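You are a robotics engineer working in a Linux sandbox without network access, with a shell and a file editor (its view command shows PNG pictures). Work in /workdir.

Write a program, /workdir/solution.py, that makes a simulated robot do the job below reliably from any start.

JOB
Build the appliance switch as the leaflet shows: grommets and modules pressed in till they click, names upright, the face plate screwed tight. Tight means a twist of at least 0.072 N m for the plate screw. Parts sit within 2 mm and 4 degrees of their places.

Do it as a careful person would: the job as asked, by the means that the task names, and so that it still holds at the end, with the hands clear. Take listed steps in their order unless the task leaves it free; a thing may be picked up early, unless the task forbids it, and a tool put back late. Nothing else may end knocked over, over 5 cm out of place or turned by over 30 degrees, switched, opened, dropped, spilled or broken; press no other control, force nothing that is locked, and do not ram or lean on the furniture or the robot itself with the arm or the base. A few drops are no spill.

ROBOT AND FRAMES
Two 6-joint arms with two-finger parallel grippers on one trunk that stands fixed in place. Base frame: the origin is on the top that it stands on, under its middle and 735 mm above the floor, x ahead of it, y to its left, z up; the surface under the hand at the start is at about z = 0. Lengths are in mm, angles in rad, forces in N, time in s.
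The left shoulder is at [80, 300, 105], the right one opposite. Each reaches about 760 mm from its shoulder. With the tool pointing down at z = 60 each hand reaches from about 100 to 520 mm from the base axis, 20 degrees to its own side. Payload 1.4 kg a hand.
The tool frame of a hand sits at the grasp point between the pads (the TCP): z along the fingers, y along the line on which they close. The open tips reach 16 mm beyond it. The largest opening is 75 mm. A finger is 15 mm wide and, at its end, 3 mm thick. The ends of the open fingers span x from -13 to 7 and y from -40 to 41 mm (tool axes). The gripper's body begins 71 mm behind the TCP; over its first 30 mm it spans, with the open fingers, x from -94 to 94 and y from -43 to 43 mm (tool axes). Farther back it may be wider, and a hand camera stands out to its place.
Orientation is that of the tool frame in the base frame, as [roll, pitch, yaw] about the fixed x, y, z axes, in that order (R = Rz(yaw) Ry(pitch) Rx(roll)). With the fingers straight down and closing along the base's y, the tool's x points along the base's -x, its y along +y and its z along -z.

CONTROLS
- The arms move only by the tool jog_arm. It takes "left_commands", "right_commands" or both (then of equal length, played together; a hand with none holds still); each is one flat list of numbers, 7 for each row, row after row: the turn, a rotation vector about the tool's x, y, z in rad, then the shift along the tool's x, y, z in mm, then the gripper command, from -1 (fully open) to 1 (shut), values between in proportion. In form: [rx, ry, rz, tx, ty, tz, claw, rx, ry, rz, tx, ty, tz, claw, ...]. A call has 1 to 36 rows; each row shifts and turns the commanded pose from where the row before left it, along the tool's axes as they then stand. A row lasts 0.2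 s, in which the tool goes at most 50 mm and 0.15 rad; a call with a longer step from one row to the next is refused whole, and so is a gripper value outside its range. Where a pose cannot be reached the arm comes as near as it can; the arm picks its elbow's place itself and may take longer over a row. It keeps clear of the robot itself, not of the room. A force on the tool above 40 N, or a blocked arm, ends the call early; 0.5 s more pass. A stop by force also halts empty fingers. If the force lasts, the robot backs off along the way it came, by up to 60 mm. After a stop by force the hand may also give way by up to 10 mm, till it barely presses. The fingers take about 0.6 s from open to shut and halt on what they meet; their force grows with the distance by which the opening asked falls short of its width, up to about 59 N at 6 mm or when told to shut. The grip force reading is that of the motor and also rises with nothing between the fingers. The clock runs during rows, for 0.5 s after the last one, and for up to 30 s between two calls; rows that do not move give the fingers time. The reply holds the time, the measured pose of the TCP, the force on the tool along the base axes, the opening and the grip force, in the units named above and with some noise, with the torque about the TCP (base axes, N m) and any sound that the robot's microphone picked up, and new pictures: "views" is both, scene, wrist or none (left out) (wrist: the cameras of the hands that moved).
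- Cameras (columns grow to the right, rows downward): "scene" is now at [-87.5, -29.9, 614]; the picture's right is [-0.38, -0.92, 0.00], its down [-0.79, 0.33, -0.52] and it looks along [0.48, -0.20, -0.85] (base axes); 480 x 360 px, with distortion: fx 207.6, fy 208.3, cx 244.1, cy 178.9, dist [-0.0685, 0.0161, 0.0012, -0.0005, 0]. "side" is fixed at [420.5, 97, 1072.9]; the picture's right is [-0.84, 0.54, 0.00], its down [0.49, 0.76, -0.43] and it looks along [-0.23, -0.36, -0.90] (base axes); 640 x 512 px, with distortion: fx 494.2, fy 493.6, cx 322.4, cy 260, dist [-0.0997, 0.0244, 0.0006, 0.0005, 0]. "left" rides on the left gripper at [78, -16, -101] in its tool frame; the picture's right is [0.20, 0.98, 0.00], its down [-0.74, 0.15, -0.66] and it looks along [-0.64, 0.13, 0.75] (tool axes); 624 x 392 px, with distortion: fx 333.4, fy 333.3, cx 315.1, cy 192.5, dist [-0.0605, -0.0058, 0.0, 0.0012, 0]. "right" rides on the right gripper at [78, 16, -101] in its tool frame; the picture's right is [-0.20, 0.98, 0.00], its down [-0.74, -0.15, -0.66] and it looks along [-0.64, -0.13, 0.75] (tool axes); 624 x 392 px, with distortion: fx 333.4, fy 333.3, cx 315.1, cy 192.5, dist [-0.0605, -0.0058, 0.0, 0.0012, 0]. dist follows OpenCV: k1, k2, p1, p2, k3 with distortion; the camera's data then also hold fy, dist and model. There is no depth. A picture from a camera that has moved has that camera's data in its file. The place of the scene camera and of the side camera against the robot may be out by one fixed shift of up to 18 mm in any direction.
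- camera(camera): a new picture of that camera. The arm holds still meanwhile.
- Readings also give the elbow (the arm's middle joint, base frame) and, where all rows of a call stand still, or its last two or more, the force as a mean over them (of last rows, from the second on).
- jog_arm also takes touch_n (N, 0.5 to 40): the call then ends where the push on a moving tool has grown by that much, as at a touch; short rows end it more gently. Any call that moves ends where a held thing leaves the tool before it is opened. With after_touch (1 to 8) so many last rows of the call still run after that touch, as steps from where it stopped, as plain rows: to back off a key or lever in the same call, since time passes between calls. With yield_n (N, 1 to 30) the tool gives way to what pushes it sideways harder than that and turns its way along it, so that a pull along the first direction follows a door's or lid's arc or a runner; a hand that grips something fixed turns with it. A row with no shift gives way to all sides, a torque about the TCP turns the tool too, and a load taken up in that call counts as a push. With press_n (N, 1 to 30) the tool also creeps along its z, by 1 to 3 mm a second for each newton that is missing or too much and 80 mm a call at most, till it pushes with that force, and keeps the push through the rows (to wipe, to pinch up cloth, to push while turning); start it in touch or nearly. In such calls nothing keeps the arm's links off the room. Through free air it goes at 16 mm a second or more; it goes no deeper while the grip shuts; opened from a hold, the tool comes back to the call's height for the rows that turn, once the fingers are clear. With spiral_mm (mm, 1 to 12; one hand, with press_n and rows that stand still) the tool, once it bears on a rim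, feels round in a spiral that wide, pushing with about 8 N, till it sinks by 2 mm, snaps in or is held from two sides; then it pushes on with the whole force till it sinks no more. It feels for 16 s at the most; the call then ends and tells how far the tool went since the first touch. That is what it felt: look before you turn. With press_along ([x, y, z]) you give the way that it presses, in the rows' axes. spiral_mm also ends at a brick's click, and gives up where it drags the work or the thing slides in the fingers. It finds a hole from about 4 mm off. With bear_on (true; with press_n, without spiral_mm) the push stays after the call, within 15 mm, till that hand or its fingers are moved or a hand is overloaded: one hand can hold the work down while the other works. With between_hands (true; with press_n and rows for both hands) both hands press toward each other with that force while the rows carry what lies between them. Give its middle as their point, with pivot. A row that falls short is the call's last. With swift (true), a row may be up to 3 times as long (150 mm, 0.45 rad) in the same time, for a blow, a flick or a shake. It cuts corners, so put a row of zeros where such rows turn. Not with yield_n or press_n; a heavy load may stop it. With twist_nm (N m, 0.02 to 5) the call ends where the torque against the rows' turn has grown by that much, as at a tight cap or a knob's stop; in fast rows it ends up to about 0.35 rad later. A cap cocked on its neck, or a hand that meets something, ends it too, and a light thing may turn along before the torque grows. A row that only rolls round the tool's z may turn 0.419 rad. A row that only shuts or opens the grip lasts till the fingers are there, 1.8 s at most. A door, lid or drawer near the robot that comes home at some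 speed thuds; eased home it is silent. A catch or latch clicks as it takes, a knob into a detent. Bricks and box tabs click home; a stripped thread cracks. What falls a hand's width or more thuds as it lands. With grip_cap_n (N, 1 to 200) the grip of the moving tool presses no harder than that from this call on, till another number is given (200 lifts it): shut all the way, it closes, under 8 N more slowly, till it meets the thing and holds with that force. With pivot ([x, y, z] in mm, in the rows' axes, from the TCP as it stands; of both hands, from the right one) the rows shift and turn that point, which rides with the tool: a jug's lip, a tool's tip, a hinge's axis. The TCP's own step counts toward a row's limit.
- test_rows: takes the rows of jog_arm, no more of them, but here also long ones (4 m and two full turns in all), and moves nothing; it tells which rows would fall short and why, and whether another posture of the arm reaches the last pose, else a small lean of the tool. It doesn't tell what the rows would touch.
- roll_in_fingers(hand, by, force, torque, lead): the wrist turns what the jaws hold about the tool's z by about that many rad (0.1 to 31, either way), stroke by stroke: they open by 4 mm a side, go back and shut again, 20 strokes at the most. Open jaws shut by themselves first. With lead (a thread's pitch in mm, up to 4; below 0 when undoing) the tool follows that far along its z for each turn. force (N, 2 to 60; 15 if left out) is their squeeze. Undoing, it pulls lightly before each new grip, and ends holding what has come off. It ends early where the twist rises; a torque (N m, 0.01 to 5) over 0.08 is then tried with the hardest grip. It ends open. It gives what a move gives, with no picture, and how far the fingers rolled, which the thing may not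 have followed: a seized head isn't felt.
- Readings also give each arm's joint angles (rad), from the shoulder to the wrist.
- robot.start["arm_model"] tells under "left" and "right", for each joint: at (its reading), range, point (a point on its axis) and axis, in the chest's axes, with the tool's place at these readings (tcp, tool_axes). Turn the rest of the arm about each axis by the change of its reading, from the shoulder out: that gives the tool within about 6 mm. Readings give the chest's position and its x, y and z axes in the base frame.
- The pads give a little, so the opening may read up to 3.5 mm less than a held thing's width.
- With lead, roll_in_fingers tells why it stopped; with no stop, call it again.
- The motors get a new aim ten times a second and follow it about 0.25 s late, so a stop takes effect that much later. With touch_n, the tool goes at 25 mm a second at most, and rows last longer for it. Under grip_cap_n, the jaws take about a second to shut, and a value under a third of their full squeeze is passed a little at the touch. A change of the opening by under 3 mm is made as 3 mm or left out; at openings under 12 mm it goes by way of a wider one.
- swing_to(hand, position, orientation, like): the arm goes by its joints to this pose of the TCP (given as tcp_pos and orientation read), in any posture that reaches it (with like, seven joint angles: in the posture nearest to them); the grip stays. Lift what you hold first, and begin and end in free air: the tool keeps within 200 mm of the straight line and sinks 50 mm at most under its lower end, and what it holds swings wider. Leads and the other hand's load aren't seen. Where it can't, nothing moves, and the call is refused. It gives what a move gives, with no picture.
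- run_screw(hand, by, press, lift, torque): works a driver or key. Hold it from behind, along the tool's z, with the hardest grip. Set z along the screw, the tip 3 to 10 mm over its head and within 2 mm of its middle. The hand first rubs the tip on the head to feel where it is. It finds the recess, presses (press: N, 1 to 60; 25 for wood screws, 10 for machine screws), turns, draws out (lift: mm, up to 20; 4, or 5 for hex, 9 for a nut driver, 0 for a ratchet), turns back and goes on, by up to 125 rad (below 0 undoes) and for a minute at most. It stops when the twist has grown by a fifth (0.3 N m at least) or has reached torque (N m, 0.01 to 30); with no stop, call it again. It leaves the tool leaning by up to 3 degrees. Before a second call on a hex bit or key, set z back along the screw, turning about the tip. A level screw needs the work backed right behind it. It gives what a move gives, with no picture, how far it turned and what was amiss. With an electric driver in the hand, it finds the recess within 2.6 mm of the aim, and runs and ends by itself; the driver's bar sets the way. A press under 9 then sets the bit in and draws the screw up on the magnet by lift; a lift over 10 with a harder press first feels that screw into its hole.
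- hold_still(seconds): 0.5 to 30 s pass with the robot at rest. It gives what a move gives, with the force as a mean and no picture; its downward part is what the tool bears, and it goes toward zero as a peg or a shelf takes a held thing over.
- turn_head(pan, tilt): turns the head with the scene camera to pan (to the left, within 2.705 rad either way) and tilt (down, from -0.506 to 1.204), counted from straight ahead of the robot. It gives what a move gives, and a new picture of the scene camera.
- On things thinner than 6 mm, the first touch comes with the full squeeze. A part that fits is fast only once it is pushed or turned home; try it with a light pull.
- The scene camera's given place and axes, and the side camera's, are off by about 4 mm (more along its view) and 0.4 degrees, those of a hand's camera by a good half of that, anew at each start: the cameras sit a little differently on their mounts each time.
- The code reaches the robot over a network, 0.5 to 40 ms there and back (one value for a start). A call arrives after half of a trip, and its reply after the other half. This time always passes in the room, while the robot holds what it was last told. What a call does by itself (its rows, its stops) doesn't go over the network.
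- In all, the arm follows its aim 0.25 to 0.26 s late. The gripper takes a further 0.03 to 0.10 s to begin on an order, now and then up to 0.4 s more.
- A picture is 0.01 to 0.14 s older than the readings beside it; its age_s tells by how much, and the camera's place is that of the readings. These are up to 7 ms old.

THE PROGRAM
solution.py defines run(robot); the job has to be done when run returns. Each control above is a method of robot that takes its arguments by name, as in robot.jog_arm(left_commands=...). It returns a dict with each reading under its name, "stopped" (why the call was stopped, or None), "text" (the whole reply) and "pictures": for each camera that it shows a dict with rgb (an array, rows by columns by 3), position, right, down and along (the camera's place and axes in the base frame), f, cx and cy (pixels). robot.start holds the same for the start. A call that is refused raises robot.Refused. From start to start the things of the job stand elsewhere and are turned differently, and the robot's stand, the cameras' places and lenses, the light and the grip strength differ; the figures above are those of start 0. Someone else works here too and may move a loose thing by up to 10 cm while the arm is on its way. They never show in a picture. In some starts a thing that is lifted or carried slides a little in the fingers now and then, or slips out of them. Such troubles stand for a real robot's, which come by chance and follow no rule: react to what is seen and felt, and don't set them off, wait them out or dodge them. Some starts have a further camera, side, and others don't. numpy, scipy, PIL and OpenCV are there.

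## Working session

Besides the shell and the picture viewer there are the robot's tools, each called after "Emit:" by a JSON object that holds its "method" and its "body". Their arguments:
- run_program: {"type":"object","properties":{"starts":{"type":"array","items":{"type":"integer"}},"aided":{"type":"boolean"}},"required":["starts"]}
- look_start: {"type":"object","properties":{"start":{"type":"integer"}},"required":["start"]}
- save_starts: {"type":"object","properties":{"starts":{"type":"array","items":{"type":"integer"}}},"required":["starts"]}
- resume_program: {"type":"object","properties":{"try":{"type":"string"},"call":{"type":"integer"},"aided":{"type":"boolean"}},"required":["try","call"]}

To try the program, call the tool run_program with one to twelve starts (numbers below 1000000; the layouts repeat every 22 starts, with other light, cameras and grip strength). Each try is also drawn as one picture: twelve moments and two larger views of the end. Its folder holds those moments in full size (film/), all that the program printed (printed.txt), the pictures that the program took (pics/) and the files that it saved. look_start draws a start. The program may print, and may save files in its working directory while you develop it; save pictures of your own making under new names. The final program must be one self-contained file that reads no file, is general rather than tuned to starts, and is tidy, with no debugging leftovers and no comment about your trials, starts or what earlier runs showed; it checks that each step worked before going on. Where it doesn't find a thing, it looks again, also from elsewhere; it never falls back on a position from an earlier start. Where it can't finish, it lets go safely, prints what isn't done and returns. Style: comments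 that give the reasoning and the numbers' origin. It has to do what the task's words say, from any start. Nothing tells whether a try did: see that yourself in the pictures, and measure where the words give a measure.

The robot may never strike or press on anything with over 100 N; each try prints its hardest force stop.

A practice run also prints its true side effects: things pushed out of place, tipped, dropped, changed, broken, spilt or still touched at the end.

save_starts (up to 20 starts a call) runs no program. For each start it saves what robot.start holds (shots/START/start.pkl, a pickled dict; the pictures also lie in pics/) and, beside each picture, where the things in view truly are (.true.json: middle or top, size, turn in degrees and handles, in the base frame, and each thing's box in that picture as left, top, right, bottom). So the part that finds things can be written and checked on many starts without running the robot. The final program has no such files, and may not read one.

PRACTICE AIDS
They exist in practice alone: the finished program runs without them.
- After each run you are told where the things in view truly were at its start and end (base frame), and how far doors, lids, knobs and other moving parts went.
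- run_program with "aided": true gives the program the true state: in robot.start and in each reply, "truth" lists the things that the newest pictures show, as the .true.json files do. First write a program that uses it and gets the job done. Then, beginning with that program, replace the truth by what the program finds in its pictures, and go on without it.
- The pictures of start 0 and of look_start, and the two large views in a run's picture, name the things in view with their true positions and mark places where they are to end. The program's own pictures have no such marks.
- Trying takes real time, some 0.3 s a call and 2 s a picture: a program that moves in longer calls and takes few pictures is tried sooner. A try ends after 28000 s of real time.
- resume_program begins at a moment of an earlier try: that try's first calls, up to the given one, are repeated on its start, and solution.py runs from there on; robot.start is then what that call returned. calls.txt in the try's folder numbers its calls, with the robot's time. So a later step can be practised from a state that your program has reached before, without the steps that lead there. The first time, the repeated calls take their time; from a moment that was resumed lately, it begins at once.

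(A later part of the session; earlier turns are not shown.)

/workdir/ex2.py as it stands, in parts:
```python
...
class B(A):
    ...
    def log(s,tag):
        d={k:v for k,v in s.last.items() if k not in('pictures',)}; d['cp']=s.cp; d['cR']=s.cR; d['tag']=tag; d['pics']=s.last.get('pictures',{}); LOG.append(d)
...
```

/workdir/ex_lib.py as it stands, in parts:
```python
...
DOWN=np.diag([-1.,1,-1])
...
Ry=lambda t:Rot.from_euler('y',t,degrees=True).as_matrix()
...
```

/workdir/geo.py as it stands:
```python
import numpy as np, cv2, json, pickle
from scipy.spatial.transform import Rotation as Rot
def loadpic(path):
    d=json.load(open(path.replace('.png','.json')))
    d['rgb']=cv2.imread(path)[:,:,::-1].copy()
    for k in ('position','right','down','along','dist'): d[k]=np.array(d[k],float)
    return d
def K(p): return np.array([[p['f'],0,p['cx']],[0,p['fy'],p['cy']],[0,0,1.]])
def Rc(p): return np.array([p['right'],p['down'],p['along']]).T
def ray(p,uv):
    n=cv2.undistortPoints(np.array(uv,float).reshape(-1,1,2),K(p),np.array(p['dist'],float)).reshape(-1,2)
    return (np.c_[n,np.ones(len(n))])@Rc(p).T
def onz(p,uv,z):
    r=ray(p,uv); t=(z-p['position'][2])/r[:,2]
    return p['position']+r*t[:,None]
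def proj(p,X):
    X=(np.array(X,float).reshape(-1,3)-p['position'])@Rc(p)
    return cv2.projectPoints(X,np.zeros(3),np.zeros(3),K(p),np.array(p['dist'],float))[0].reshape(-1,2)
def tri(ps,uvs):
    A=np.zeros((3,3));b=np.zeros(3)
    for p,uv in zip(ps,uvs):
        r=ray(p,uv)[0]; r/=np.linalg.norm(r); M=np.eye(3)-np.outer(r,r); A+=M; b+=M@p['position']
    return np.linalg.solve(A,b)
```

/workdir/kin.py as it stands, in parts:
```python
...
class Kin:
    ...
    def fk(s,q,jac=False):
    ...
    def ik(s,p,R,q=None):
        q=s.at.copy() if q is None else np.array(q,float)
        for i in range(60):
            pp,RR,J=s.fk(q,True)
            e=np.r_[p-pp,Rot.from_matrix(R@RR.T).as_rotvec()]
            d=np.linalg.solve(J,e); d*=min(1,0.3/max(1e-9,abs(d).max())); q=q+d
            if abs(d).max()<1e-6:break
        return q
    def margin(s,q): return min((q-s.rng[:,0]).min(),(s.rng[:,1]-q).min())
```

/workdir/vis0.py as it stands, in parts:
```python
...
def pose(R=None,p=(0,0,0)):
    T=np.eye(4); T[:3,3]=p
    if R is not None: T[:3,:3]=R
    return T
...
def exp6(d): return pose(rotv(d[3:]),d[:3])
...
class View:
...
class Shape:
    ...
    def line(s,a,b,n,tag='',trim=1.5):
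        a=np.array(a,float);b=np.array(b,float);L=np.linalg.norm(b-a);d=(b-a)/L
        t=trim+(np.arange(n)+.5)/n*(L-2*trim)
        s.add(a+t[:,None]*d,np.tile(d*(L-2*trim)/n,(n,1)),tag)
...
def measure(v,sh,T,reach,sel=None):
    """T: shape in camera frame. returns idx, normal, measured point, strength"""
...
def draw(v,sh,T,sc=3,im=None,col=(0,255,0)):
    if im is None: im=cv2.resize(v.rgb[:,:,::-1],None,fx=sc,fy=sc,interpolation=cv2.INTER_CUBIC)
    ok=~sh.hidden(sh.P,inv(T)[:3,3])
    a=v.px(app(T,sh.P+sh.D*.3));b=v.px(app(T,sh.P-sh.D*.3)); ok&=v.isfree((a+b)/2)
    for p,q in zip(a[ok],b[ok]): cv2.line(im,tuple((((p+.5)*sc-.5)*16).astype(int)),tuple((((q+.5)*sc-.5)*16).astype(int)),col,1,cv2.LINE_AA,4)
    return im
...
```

```bash
cd /workdir; head -c 5500 runs/006_start0/printed.txt
```

```text
 cmd [ 220. -520.  160.] err [ 2.  -7.6 -1.4] [-0.2 -0.2 -0.1] dq [-13.  20. -19.  -8.   0. -11.] None [3.7, -7.0, 3.4] []
 cmd [ 440. -300.  150.] err [-4.2  1.7  1.3] [ 0.3  0.6 -0. ] dq [ 2. -6.  2. 15. -4.  5.] None [-5.9, -0.3, -3.2] []
-1 75.0 0.0
-0.6 60.1 0.0
-0.3 49.1 0.0
0 38.1 0.1
0.3 26.0 0.1
0.6 15.0 0.2
0.85 5.9 0.1
1 0.0 45.4
 cmd [ 340. -300.  140.] err [ 3.6 -2.6 -2. ] [-0.6  0.   0.6] dq [  1.  16. -10.  -9.  10. -12.] None [4.3, 0.8, 2.2] []
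fine [340, -300, 120] [-3.8  1.8  0.3]0.61 [-0.7 -2.9  1.7]0.50 [ 0.4 -0.5  1.3]0.55 [-1.8 -1.1 -1.8]1.09 [ 1.5 -0.5 -0.7]0.40
fine [342, -301, 115] [-2.1  0.8 -0.6]0.43 [ 1.5 -0.1  1.1]0.72 [-0.9 -1.1 -0.9]0.26 [-0.6 -0.5  1.3]0.52 [ 0.   0.8 -0.3]0.64
fine [341, -300, 110] [ 0.  -1.   1.4]0.39 [0.  0.5 0.1]0.28 [ 0.2 -0.4 -0.2]0.20 [-0.8  0.7  0.3]0.34 [ 0.9 -1.1 -0.5]0.41
fine [380, -260, 110] [ 0.7 -1.1  1.7]0.11 [1.1 0.5 0. ]0.32 [-3.4  0.5 -2.5]0.85 [ 2.9 -0.5  1.7]0.87 [-2.1  1.   1.5]0.68
fine [380, -260, 100] [ 0.7 -1.2 -0.1]0.44 [-0.1  2.   1.7]0.58 [ 2.7 -1.7 -0.1]0.75 [-3.4  1.6 -2.2]0.73 [ 4.9 -1.2  4.3]1.17
fine [380, -260, 90] [-5.5  0.7 -5.2]1.07 [ 2.4 -1.9  3.3]0.48 [ 1.5  0.9 -1.9]0.28 [-1.7 -1.9  0.6]0.54 [ 1.9 -0.1 -0.9]0.42
fine [320, -330, 100] [-2.6  2.1 -2.6]0.71 [ 1.6 -0.9  0.8]0.34 [-3.   1.3 -0.3]0.59 [ 4.5 -1.2  1.2]0.64 [-3.   0.9 -0.3]0.78
fine [320, -330, 85] [ 0.4 -0.4  2.7]0.75 [-0.1 -2.2 -6.3]1.63 [-0.4 -1.3  1. ]0.30 [1.2 0.7 0.4]0.48 [-0.1 -0.5  1.1]0.16
fine [325, -295, 70] [ 0.5  0.2 -2.5]0.22 [-1.   0.4  1. ]0.50 [ 1.6  1.3 -1. ]0.68 [-2.3 -0.3  0.1]0.45 [3.8 0.  0.5]0.80
fine [325, -295, 42] [-2.6 -1.1 -0.6]0.55 [1.1 0.8 1.4]0.41 [-1.7  0.  -0.8]0.67 [2.3 0.2 1.8]0.48 [-2.6 -1.  -1.4]0.44
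above t 55.1 p [ 322.4 -296.    40.6] cmd-p [ 0.17 -1.17  1.21] rot [ 0.   0.4 -0.2] qc-q [  1. -13.   6.  -5.   8.   7.] F [2.5, -0.4, -0.6] [0.1, -0.01, 0.04] None
push t 55.8 p [ 322.4 -295.8   39.1] cmd-p [ 0.17 -1.37 -0.29] rot [ 0.   0.3 -0.2] qc-q [ 0. -9.  8. -9.  8.  7.] F [2.5, -0.1, 0.3] [0.05, 0.07, 0.02] None
push t 56.5 p [ 321.8 -295.9   37.2] cmd-p [ 0.77 -1.27 -1.39] rot [ 0.   0.3 -0.2] qc-q [  1.  -5.   9. -14.   8.   8.] F [3.0, 1.3, 3.0] [-0.07, 0.07, 0.05] None
push t 57.3 p [ 321.9 -295.9   37. ] cmd-p [ 0.67 -1.27 -4.19] rot [ 0.   0.3 -0.2] qc-q [  1.  -1.  17. -26.   8.   8.] F [2.0, -0.3, 4.1] [-0.12, 0.08, 0.04] None
push t 58.0 p [ 321.8 -295.9   36.9] cmd-p [ 0.77 -1.27 -7.09] rot [ 0.   0.1 -0.2] qc-q [  1.   6.  22. -35.   9.   9.] F [4.2, -0.6, 7.7] [-0.16, 0.09, 0.01] None
push t 58.7 p [ 321.9 -295.8   36.7] cmd-p [ 0.67 -1.37 -9.89] rot [ 0.   0.1 -0.2] qc-q [  1.  11.  30. -47.   9.   8.] F [3.9, 0.7, 9.9] [-0.15, 0.19, -0.02] None
push t 59.4 p [ 321.9 -296.    36.8] cmd-p [  0.67  -1.17 -12.99] rot [ 0.   0.  -0.2] qc-q [  1.  16.  37. -59.   9.   9.] F [3.5, -1.1, 13.0] [-0.16, 0.22, -0.02] None
push t 60.1 p [ 321.8 -295.7   36.8] cmd-p [  0.77  -1.47 -15.99] rot [-0.  -0.4 -0.2] qc-q [  1.  29.  37. -64.  10.   8.] F [1.7, -1.4, 14.4] [-0.14, 0.14, -0.05] None
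push t 60.9 p [ 321.8 -296.2   36.4] cmd-p [  0.77  -0.97 -18.59] rot [ 0.2 -0.4 -0.2] qc-q [  5.  33.  43. -74.  13.  12.] F [-0.8, 0.6, 17.8] [-0.18, 0.16, -0.07] None
push t 61.7 p [ 321.8 -295.8   36.5] cmd-p [  0.77  -1.37 -21.69] rot [ 0.1 -0.7 -0.2] qc-q [  3.  44.  46. -82.  12.   9.] F [0.6, -0.3, 17.1] [-0.25, 0.19, -0.04] None
push t 62.4 p [ 321.9 -295.3   36. ] cmd-p [  0.67  -1.87 -24.19] rot [ 0.2 -0.7 -0.1] qc-q [  3.  48.  52. -93.  15.  11.] F [0.3, -0.9, 19.4] [-0.23, 0.16, -0.04] None
push t 63.1 p [ 321.9 -295.3   35.8] cmd-p [  0.67  -1.87 -26.99] rot [ 0.4 -0.8 -0.1] qc-q [   5.   53.   58. -104.   18.   13.] F [-0.3, -2.1, 23.5] [-0.29, 0.18, -0.07] None
push t 63.8 p [ 321.9 -295.4   35.8] cmd-p [  0.67  -1.77 -29.99] rot [ 0.6 -0.8 -0.1] qc-q [   7.   59.   65. -117.   21.   15.] F [-0.9, -1.1, 23.4] [-0.28, 0.2, -0.03] None
up t 64.7 p [ 320.6 -295.5   42. ] cmd-p [ 1.97 -1.67 -0.19] rot [ 0.6 -0.2 -0.1] qc-q [ 7.  3. -6. -0. 19. 16.] F [-0.9, -1.7, -1.8] [0.09, -0.08, 0.09] None
fine [325, -295, 40] [3.6 0.5 0.2]0.42 [-3.2  0.9 -2.1]0.68 [ 3.8 -1.9  2.9]0.99 [ 2.3  0.  -2.1]0.95 [-1.9 -0.3  1.2]0.52
press 3 t 71.2 p [ 326.6 -295.8   36.9] cmd-p [ 0.91 -1.28  9.66] rot [-0.2 -0.6 -0.4] qc-q [ -1.  -8. -34.  45.   6.   7.] F [2.4, 0.4, 5.9] [-0.11, 0.14, 0.03] None
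: [91.1, -305.2, 369.2]
right joints allow a turn about the tool's z of: [0.524, -3.665]
chest position: [0.0, 0.0, 104.9]
chest axes: [[1.0, 0.0, 0.0001], [0.0, 1.0, -0.0001], [-0.0001, 0.0001, 1.0]]
head pan, tilt: [-0.391, 1.021]
press 10 t 74.1 p [ 326.7 -295.8   36.6] cmd-p [ 0.81 -1.28  9.96] rot [-0.1 -0.6 -0.4] qc-q [  1.  -9. -34.  46.   8.   8.] F [2.3, -0.4, 12.0] [-0.2, 0.22, -0.04] None
: [91.1, -305.2, 369.2]
right joints allow a turn about the tool's z of: [0.524, -3.665]
chest position: [0.0, 0.0, 104.9]
chest axes: [[1.0, 0.0, 0.0001], [0.0, 1.0, -0.0001], [-0.0001, 0.0001, 1.0]]
head pan, tilt: [-0.391, 1.021]
press 20 t 77.0 p [ 326.3 -295.5   36. ] cmd-p [ 1.21 -1.58 10.56] rot [-0.  -1.1 -0.4] qc-q [  2.  -0. -46.  58.  11.   9.] F [0.3, -0.8, 21.0] [-0.28, 0.22, -0.06] None
: [89.9, -303.8, 369.0]
right joints allow a turn about the tool's z of: [0.524, -3.665]
chest position: [0.0, 0.0, 104.9]
chest axes: [[1.0, 0.0, 0.0002], [0.0, 1.0, -0.0002], [-0.0002, 0.0002, 1.0]]
head pan, tilt: [-0.391, 1.021]
press 28 t 80.0 p [ 323.7 -294.7   31.8] cmd-p [ 3.81 -2.38 14.76] rot [ 1.  -0.8 -0.3] qc-q [ 11.  -5. -62.  72
```

```bash
cd /workdir; cat > an5.py <<'E'
import pickle,numpy as np
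from kin import *
np.set_printoptions(suppress=True,precision=0,linewidth=200)
st=pickle.load(open('shots/0/start.pkl','rb')); k=Kin(st)
L=pickle.load(open('runs/006_start0/log.pkl','rb'))
pq=None
for d in L[10:51]:
    q0=np.array(d['right_joint angles'])[[0,1,3,4,5,6]]
    q=k.ik(np.array(d['right_tcp_pos']),Rot.from_euler('xyz',d['right_orientation']).as_matrix(),q0); qc=k.ik(d['cp'],d['cR'],q)
    if pq is not None: print(' | '.join('%4.0f %4.0f %3.0f'%(1e3*(qc-pc)[j],1e3*(q-pq)[j],1e3*(qc-q)[j]) for j in range(6)),(q-q0)*1e3)
    pq,pc=q,qc
E
python3 an5.py
```

```text
   0    3  -2 |  -25  -26 -14 |  100  100  10 |  -84  -66 -12 |  -18  -14 -14 |   17   20   9 [ 1. -0. -1.  1.  1.  1.]
 -11  -13   0 |   28    3  11 |  -32   -9 -13 |   -5   -6 -11 |   21    3   4 |  -21  -13   0 [ 1.  0. -1.  1.  1.  0.]
  20    8  13 |    6    2  15 |   -0   -0 -12 |   -0   -3  -8 |   -0   -2   6 |   17    8  10 [-1.  0. -1.  1. -1.  1.]
   3    7   9 |    4    9   9 |   -0    0 -13 |   26    6  11 |   20   17   9 |  -16   -9   2 [-1. -0.  1. -0. -0. -1.]
 -13   -5   1 |  -23   -1 -13 |    0   -2 -11 |  -29   -9  -9 |  -30  -14  -7 |   19   11  10 [-0.  1. -0.  0. -0. -1.]
   0   -1   2 |   24    2   9 |   32   18   3 |  -13  -14  -7 |    0   -3  -4 |  -21  -13   2 [-2.  1. -1.  1. -2. -1.]
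  -0    4  -2 |    2    1  10 |  -29  -10 -16 |   -0   -2  -5 |   20    9   6 |   18   18   3 [ 0. -2.  1. -1.  1.  1.]
 -13  -10  -5 |    1    2  10 |   26    8   2 |   -0   -1  -4 |  -23  -10  -7 |  -26  -20  -3 [-1. -1. -0. -0. -2. -0.]
  16    7   4 |    0    3   7 |  -27  -13 -12 |   25   14   7 |   20    9   5 |   21   13   5 [ 1.  2. -1. -0.  2.  1.]
   0   -1   4 |  -21   -7  -7 |   31   15   4 |  -36  -20  -9 |  -22  -10  -7 |  -18  -14  -0 [ 1.  0. -0.  1. -0.  1.]
   2   -0   7 |   -0    1  -7 |   15   12   7 |  -10   -6 -13 |   22    6   9 |   24   15   9 [ 0.  1. -1.  2. -1. -2.]
   2    7   2 |   -0   -1  -6 |    4    6   4 |   -4   -7 -10 |    0    3   6 |  -17   -2  -6 [ 0. -1.  0. -0.  1.  0.]
 -13   -7  -5 |   19    1  12 |    0    1   3 |   -0   -2  -8 |  -20   -6  -8 |   -1   -6  -1 [-1. -2.  1. -0. -1.  1.]
  12    5   2 |    0    2  10 |  -23   -4 -15 |   27   10   9 |   19    3   8 |   17    8   7 [ 1.  1. -1.  1.  1. -1.]
 -12   -4  -6 |  -20   -3  -7 |   25    6   4 |  -31  -14  -7 |    0    2   6 |  -17   -4  -6 [-0. -1.  0. -1.  1.  1.]
 154  141   7 |  155  138  10 | -177 -163 -10 |   48   31  10 |  -20   -3 -11 |  156  141   9 [-0. -0. -1. -0. -0. -0.]
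   3    3   7 |  -20   -1  -9 |   31    9  13 |  -31  -11 -10 |    0   -4  -7 |    1    3   7 [-1. -1. -0. -1. -0. -0.]
   0    4   3 |   -0   -0  -9 |    0    9   3 |   28    7  11 |   21    7   6 |  -14   -5  -2 [-1.  0. -2.  1.  0. -1.]
 -12   -5  -5 |   -0   -1  -8 |  -31  -15 -13 |  -27   -7  -9 |  -20   -3 -10 |   17   13   2 [-0. -1.  1. -1. -0.  1.]
  11    4   3 |   -0   -1  -7 |   28    2  13 |   28   15   4 |    0   -2  -8 |  -22  -17  -3 [-1. -0. -1.  0. -0.  0.]
 -11   -5  -4 |   20    1  12 |   38   44   7 |  -74  -56 -14 |   17    4   4 |   21   10   8 [ 1. -0.  0.  2. -0.  0.]
  12    5   3 |    2    3  11 |  -26   -9 -10 |   30   11   5 |  -19   -9  -5 |  -15   -7  -1 [-0. -1. -1. -1. -0.  1.]
 -12   -5  -4 |   -0    4   7 |   28    1  17 |  -29  -10 -14 |   24   12   6 |   18   13   4 [ 1. -1. -0.  1. -0.  0.]
  12    5   3 |  -22   -5 -10 |    3   16   5 |   29    6   8 |  -22  -10  -5 |  -21   -7 -10 [-0. -2.  1.  1. -1.  0.]
 -12   -3  -5 |   20    1   9 |  -33  -29  -0 |  -26   -4 -14 |   22   10   7 |   -0   -6  -4 [-2. -2.  1. -1. -0. -1.]
  -0    1  -6 |    4    2  11 |   74   77  -3 |  -35  -42  -7 |  -21   -9  -6 |   17    9   4 [-1. -0. -0.  1. -0. -1.]
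  -0   -3  -3 |    2    4   9 |  -47  -40 -10 |   29   12   9 |   21    9   6 |  -18   -6  -8 [ 0. -1.  2. -0. -0. -0.]
  13    5   5 |   -0    3   7 |   38   19   9 |  -32  -19  -4 |  -22   -8  -8 |   14    2   5 [ 1. -0. -0.  0.  1. -1.]
 -11   -7   1 |  -22   -3 -12 |  -26   -7 -10 |   35   22   9 |   20    4   8 |    0   -2   7 [-1. -1.  1. -1. -1. -2.]
  15    7   9 |    0    1 -13 |   25    4  11 |  -35  -21  -6 |    0    2   6 |    1    3   5 [-1. -0. -2.  2. -0. -1.]
-275 -261  -5 | -192 -195 -10 |  168  182  -3 |   54   28  21 |  -18   -4  -8 | -279 -270  -3 [ 1. -1. -1.  1.  1.  1.]
  -4   -7  -2 |   20    4   6 |  -35  -18 -20 |    2    3  20 |    0   -0  -8 |   17    7   7 [-1. -1.  0.  1.  1. -1.]
  12    3   6 |  -21   -9  -6 |   28   14  -6 |    0    3  18 |    0   -1  -7 |  -15  -11   3 [-1.  1. -2.  2. -0. -1.]
  -0    2   4 |   25   15   4 |  -31  -23 -14 |  -27   -5  -4 |   17    7   3 |   21   17   7 [-0.  0. -2.  2. -0.  0.]
 -12   -4  -4 |  -27   -8 -15 |   37   16   7 |   26   14   8 |  -22   -6 -12 |  -22  -10  -5 [-0. -1.  0.  1.  1. -1.]
  -0    2  -6 |   26   -3  14 |   49   49   7 |  -95  -72 -15 |   18    5   1 |   -0   -1  -4 [-0. -1. -1.  2.  1. -0.]
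 -11  -12  -5 |   29   36   7 |    1    3   5 |   -0   -3 -12 |  -20   -8 -12 |   14    6   3 [ 1. -1.  0. -1.  1.  1.]
  20    6   9 |  -44  -26 -12 |  -24   -5 -14 |   27    7   8 |   20    4   5 |  -18  -15   0 [ 1. -1.  0. -1. -0.  0.]
   4    8   5 |    0   -3  -8 |   26    6   7 |  -28   -9 -11 |    0    0   5 |   23   18   5 [ 0. -0.  1. -0.  0. -0.]
 -13   -5  -3 |   22    5   9 |  -24   -7 -10 |   29   11   7 |    0    0   4 |  -21  -12  -4 [-0. -1.  0.  1.  0. -0.]
```

```bash
cd /workdir; ls runs/006_start0/pics | grep right.png | tr '\n' ' '; python3 - <<'E'
import pickle,cv2,numpy as np
L=pickle.load(open('runs/006_start0/log.pkl','rb'))
ims=[d['pics']['right']['rgb'][:,:,::-1] for d in L if d['pics']]
g=lambda im:(255*(im/255.)**0.7).astype(np.uint8)
cv2.imwrite('v/a.png',np.vstack([np.hstack([g(ims[i]) for i in r]) for r in((0,2,3),(4,5,6),(7,8,9))]))
E
```

```text
000_right.png 003_right.png 005_right.png 006_right.png 007_right.png 008_right.png 010_right.png 011_right.png 012_right.png 074_right.png 084_right.png 
```

View /workdir/v/a.png

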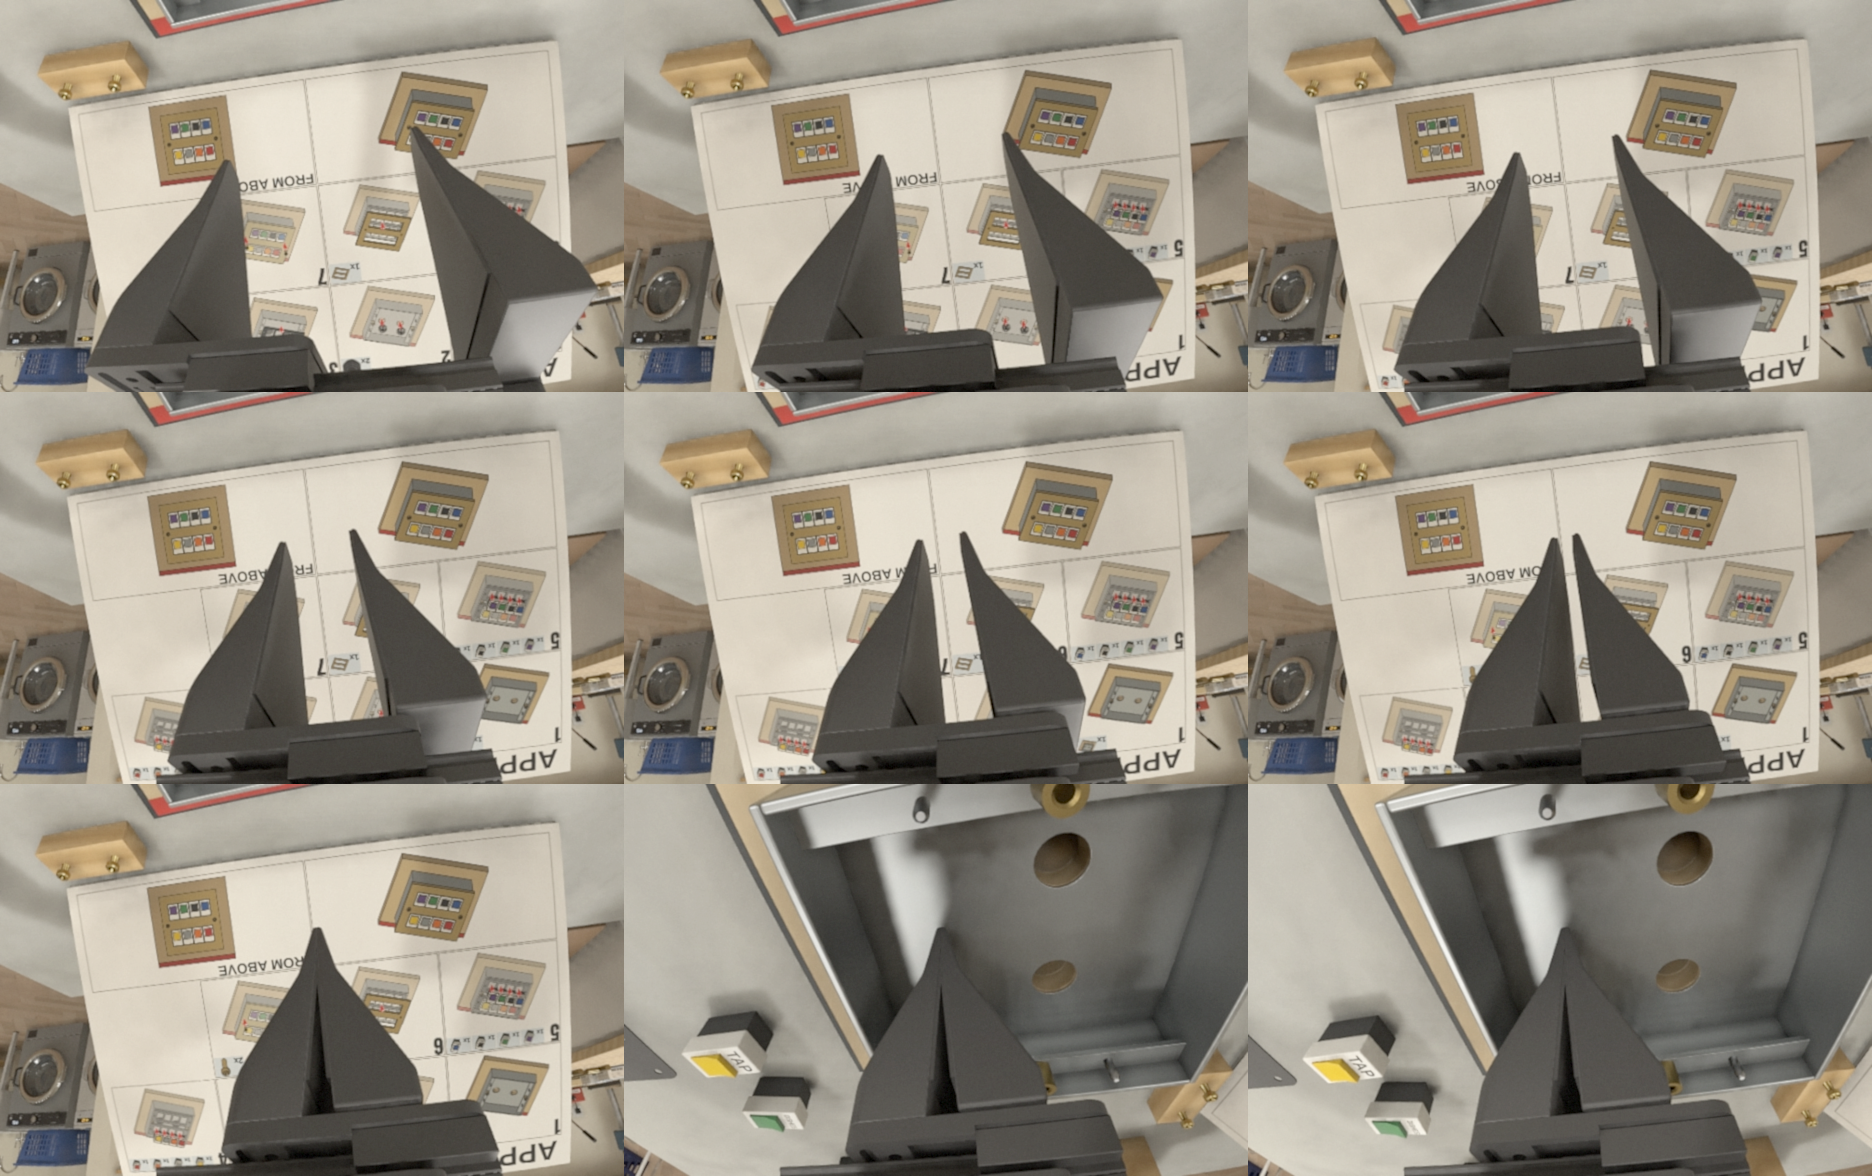

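```bash
cd /workdir; cat > an6.py <<'E'
from an1 import *
x,M0=pickle.load(open('cal0.pkl','rb')); M=M0@exp6(x[6:12])
L=[d for d in pickle.load(open('runs/006_start0/log.pkl','rb')) if d['tag']=='finger']
vs=[View(d['pics']['right'],1.0) for d in L]; op=[75,60,48.75,37.5,26.25,15,5.6,0]
from geo import ray
def tri(side,obs):
    def res(P): return np.concatenate([vs[k].px(app(inv(M),P+[0,side*op[k]/2,0]))-uv for k,uv in obs.items()])
    r=least_squares(res,np.zeros(3)); return r.x,abs(r.fun).max()
Lp={'tipo':{0:(222.5,161),4:(279.5,150.5),7:(314,144.5)},'kink':{0:(205,192),4:(269,181),7:(305,175)},'sh':{0:(122,291),4:(191,297),7:(240,299)},'base':{0:(103,326),4:(176,335),7:(229,340)},
 'tipi':{0:(232,161),4:(286,150.5)},'inl':{0:(251,336),4:(307,331),5:(321,330)}}
Rp={'tipo':{0:(421,128),4:(357,138),7:(321,144.5)},'kink':{0:(448,163),4:(375,172),7:(336,180)},'sh':{0:(579,255),4:(468,270),7:(405,279)},'base':{0:(598,288),4:(485,305),7:(418,315)},'tipi':{0:(411,129),4:(349,139)},'near':{0:(508,301),3:(424,313),4:(396,317)}}
for s,D in((-1,Lp),(1,Rp)):
    for n,o in D.items(): print(s,n,*tri(s,o))
ims=[cv2.resize(vs[k].rgb[110:230,a:a+90,::-1],None,fx=5,fy=5,interpolation=cv2.INTER_CUBIC) for k,a in((0,170),(0,390),(4,250),(4,330))]
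cv2.imwrite('v/a.png',(255*(np.hstack(ims)/255.)**.6).astype(np.uint8))
E
python3 an6.py
```

```text
-1 tipo [ 9.63 -0.29  7.67] 0.9987918141641217
-1 kink [ 9.13 -3.32 -9.86] 0.17235418343412334
-1 sh [  2.87 -23.75 -49.06] 11.461337368341447
-1 base [  3.07 -24.71 -60.68] 13.05368010308257
-1 tipi [ 3.14 -0.36 16.73] 0.37516935445182753
-1 inl [-49.84  -2.3  -36.74] 0.29375127739126583
1 tipo [9.43 2.97 6.9 ] 1.0744795427404483
1 kink [  6.64   7.16 -12.1 ] 1.547926369809062
1 sh [ 13.05  21.57 -58.3 ] 1.6514908189811308
1 base [  9.8   23.01 -65.16] 2.657011697983421
1 tipi [ 5.99  0.34 12.54] 0.37672715290244696
1 near [  6.77   5.26 -63.57] 1.5802795163191377
```

View /workdir/v/a.png

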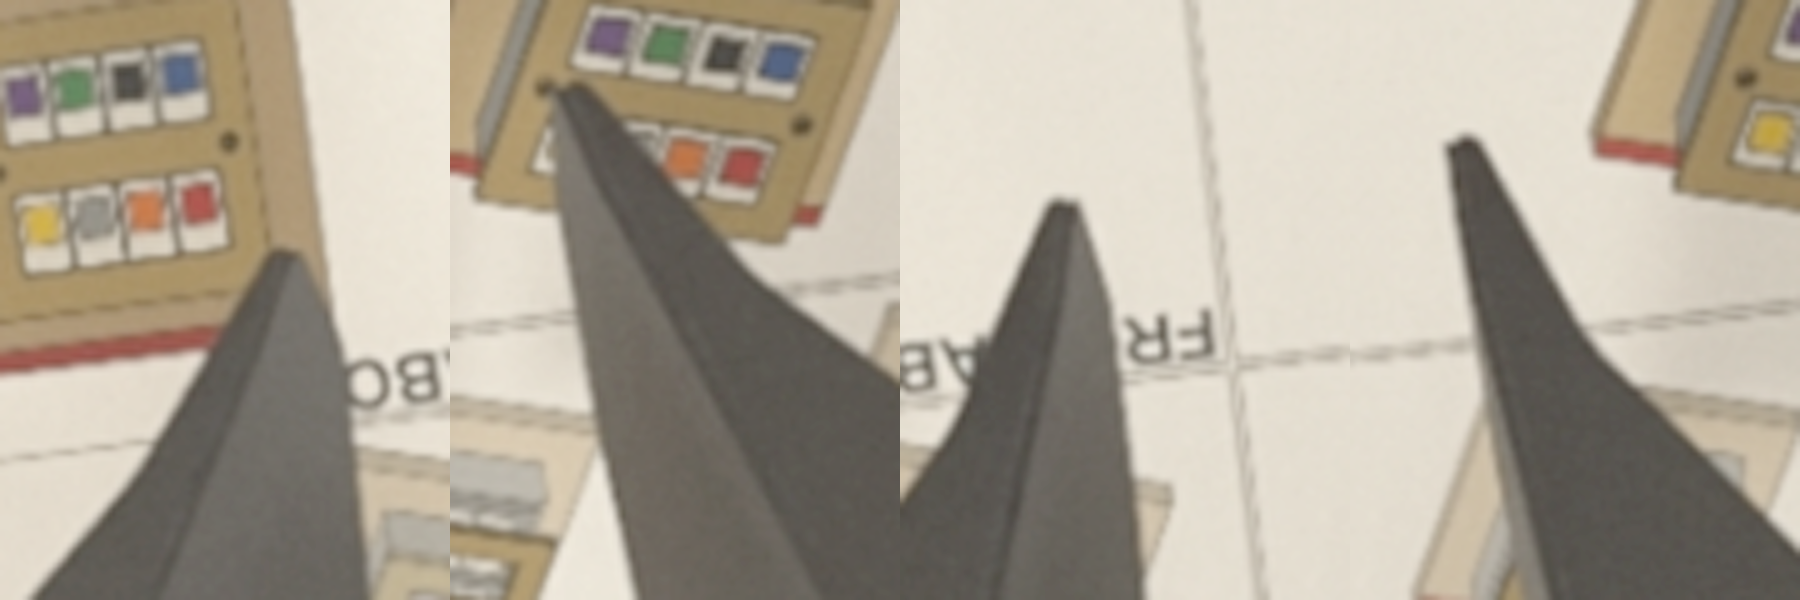

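```bash
cd /workdir; cat > an7.py <<'E'
from an1 import *
x,M0=pickle.load(open('cal0.pkl','rb')); M=M0@exp6(x[6:12])
L=[d for d in pickle.load(open('runs/006_start0/log.pkl','rb')) if d['tag']=='finger']
vs=[View(d['pics']['right'],1.0) for d in L]; op=[75,60,48.75,37.5,26.25,15,5.6,0]
names=['A','B','C','K','S','F']
def finger(P,o,eye):
    s=Shape()
    for side in(-1,1):
        Q={n:(p+[0,o/2,0])*[1,side,1] for n,p in zip(names,P)}
        s.line(Q['A'],Q['B'],1,'end',.5); s.line(Q['B'],Q['K'],6,'o1'); s.line(Q['K'],Q['S'],8,'o2',3)
        if o>25 and side*(Q['A'][1]-eye[1])>8: s.line(Q['A'],Q['C'],2,'tip'); s.line(Q['C'],Q['F'],10,'in',3)
    return s
def onplane(v,uv,axis,val):
    from geo import ray
    n=cv2.undistortPoints(np.array([[uv]],float),np.array([[v.f[0],0,v.c[0]],[0,v.f[1],v.c[1]],[0,0,1]]),v.k).ravel(); r=M[:3,:3]@np.r_[n,1]; return M[:3,3]+r*(val-M[axis,3])/r[axis]
print(onplane(vs[0],(239,178),1,-37.5),onplane(vs[0],(412,150),1,37.5),onplane(vs[0],(251,336),1,-39),onplane(vs[0],(455,358),1,39),onplane(vs[0],(411,129),1,37.5))
P=np.array([[4,0,15.5],[4,2,15.5],[-7,0,15.5],[7,5.5,-10],[12,21.5,-57],[-40,1.5,-40.]])
d=np.zeros(3)
for reach in(6,5,4,3,2,2):
    Tm=inv(pose(None,d)@M); ms=[measure(v,finger(P,o,M[:3,3]),Tm,reach) for v,o in zip(vs[:6],op)]
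    P0=P.copy()
    def res(z):
        Pp=z[:18].reshape(6,3); T=inv(pose(None,z[18:])@M)
        return np.r_[np.concatenate([((v.px(app(T,finger(Pp,o,M[:3,3]).P[i]))-m)*n).sum(1) for v,o,(i,n,m,st) in zip(vs,op,ms)]),(Pp-P0).ravel()*.1,z[18]*3,z[20]*3,Pp[0,1]*3,Pp[2,1]*3]
    r=least_squares(res,np.r_[P.ravel(),d],loss='cauchy',f_scale=.15*reach); P=r.x[:18].reshape(6,3); d=r.x[18:]
print(P,d,np.median(abs(r.fun)))
cv2.imwrite('v/a.png',np.hstack([draw(vs[k],finger(P,op[k],M[:3,3]),inv(pose(None,d)@M),2)[200:,150:1200 if k==0 else 1000] for k in(0,4)]))
# the fingers in all saved starts
res=[]
for s in list(range(24))+[44,45]:
    v=View(pickle.load(open(f'shots/{s}/start.pkl','rb'))['pictures']['right'],1.0); sh=finger(P,75,M[:3,3]); T=inv(M0)
    T,i,r=fit(v,sh,T,(10,8,6,4,3,2)); e=inv(T); res.append(np.r_[e[:3,3]-M0[:3,3],1e3*Rot.from_matrix(e[:3,:3]@M0[:3,:3].T).as_rotvec(),np.median(abs(r))])
res=np.array(res); print(res); print(np.median(res,0))
E
python3 an7.py
```

```text
[ -5.51 -37.5   15.1 ] [-2.32 37.5   9.87] [-47.94 -39.   -37.57] [-50.56  39.   -52.73] [ 6.93 37.5  10.81]
[[  5.02   0.05  14.59]
 [  5.9    2.7   14.68]
 [ -7.86  -0.18  11.97]
 [  6.21   7.55 -13.25]
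 [  6.38  25.51 -56.35]
 [-49.33   2.12 -36.19]] [ 0.   -0.12  0.  ] 0.16118250586029614
[[ 0.78 -1.67 -1.48 -2.18 -5.35  1.46  0.07]
 [-0.42  1.33 -2.62  2.06 -8.47 -0.47  0.09]
 [ 3.88  0.68 -8.76 -1.37 -3.93 -3.87  0.09]
 [ 2.36 -2.1  -3.73 -2.33  1.38 -3.62  0.07]
 [ 0.24  0.86 -3.67 -1.61 -2.31 -0.04  0.08]
 [ 1.22  2.39 -4.56  2.33 -3.32 -2.03  0.11]
 [ 3.06  0.58 -5.18  1.17  1.49 -1.43  0.1 ]
 [ 2.29  0.27 -2.11 -2.48 -4.31 -2.97  0.08]
 [-2.11 -3.17 -2.32 -0.66  2.02 -0.05  0.06]
 [-1.01 -0.63 -1.2   0.08  0.86 -0.43  0.12]
 [-0.67  2.   -4.28 -0.31 -4.04  0.69  0.08]
 [-2.17 -0.43  0.77 -3.16 -3.08 -1.28  0.09]
 [ 1.14  1.35 -5.59 -6.61 -4.   -7.19  0.09]
 [ 3.86 -0.1  -2.83 -2.77 -6.7   1.35  0.07]
 [-0.03  2.2  -3.42 -4.56 -1.48 -4.12  0.08]
 [-4.26 -0.24 -0.15 -4.08 -2.81  4.69  0.08]
 [ 4.29 -0.86 -3.18 -1.21 -4.44  1.6   0.06]
 [-2.59 -1.49 -2.74 -3.07 -7.57  2.01  0.08]
 [-0.3   1.   -4.24 -6.42 -2.6  -1.9   0.06]
 [ 0.27  1.49 -0.43 -2.2  -1.75  0.62  0.08]
 [ 3.9   2.44 -1.02 -1.34 -1.98 -0.16  0.08]
 [ 1.32 -0.34 -0.66 -3.92 -6.97 -4.26  0.08]
 [-0.74 -0.29 -1.79  5.64 -6.59  2.75  0.08]
 [-2.21 -1.91 -0.28 -5.95 -5.24 -4.96  0.09]
 [ 0.26 -0.74 -2.1  -1.78  1.52  5.8   0.08]
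 [ 0.3  -1.91  0.2  -0.79 -7.07 -4.84  0.1 ]]
[ 0.27 -0.17 -2.47 -1.98 -3.62 -0.45  0.08]
```

View /workdir/v/a.png

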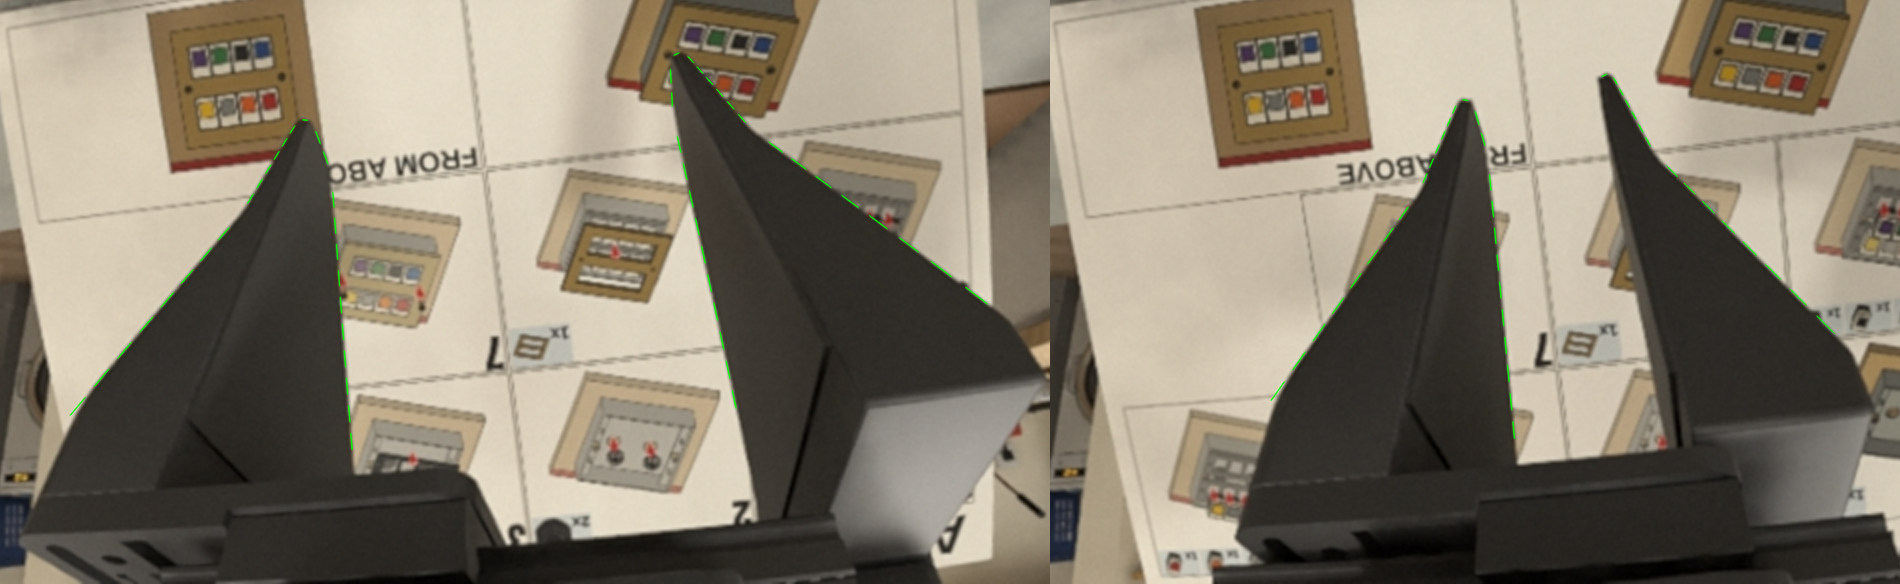

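```bash
cd /workdir; cat > an8.py <<'E'
import pickle,numpy as np
from kin import *
exec(open('ex_lib.py').read())
st=pickle.load(open('shots/0/start.pkl','rb')); k=Kin(st)
print('max z of TCP by radius (rows) and outward pitch (cols)')
print('    ',list(range(-20,91,10)))
for r in (90,110,130,150,180,220,260,300,350,400,450,500,550,600):
    row=[]
    for pit in range(-20,91,10):
        zs=[];q=k.at.copy();q[0]=0;q[5]=0
        for z in range(20,500,10):
            p=np.array([60+r,-300,z]);R=Ry(-pit)@DOWN
            q1=k.ik(p,R,q)
            if k.margin(q1)>0.02 and np.linalg.norm(k.fk(q1)[0]-p)<.1: zs.append(z);q=q1
            elif zs: break
        row.append('%3d-%3d'%(zs[0],zs[-1]) if zs else '   -   ')
    print(r,' '.join(row))
E
timeout 500 python3 an8.py
```

```text
max z of TCP by radius (rows) and outward pitch (cols)
     [-20, -10, 0, 10, 20, 30, 40, 50, 60, 70, 80, 90]
90  20-110  20-120  20-130  20-150  20-170  20-200  50-240 120-290 170-350 220-420 270-480 310-490
110  20-110  20-130  20-140  20-170  20-190  20-220  20-260  90-320 150-370 210-430 260-490 310-490
130  20-110  20-130  20-150  20-180  20-210  20-240  20-280  60-330 130-390 190-450 250-490 290-490
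150  20-110  20-130  20-160  20-190  20-220  20-260  20-300  20-350 110-400 170-460 230-490 280-490
180  20-110  20-140  20-170  20-200  20-230  20-270  20-320  20-370  50-420 140-470 200-490 250-490
220  20-100  20-140  20-170  20-210  20-250  20-290  20-330  20-380  40-430  80-480 130-490 200-490
260  20- 90  20-130  20-170  20-210  20-250  20-300  20-340  20-390  20-440  70-490 110-490 160-490
300  20- 60  20-110  20-160  20-200  20-250  20-300  20-350  20-400  20-440  40-490 100-490 150-490
350    -     20- 80  20-140  20-190  20-240  20-290  20-340  20-390  20-440  20-480  30-490  90-490
400    -     20- 30  20-100  20-160  20-220  20-280  20-330  20-380  20-420  20-460  20-490  80-490
450    -       -     20- 40  20-120  20-190  20-250  20-300  20-350  20-400  20-440  20-490  60-490
500    -       -       -     20- 40  20-130  20-200  20-260  20-310  20-370  20-420  20-470  30-490
550    -       -       -       -     20- 20  20-130  20-200  20-270  20-330  20-380  20-430  20-480
600    -       -       -       -       -       -     20-120  20-210  20-280  20-340  20-390  20-440
```

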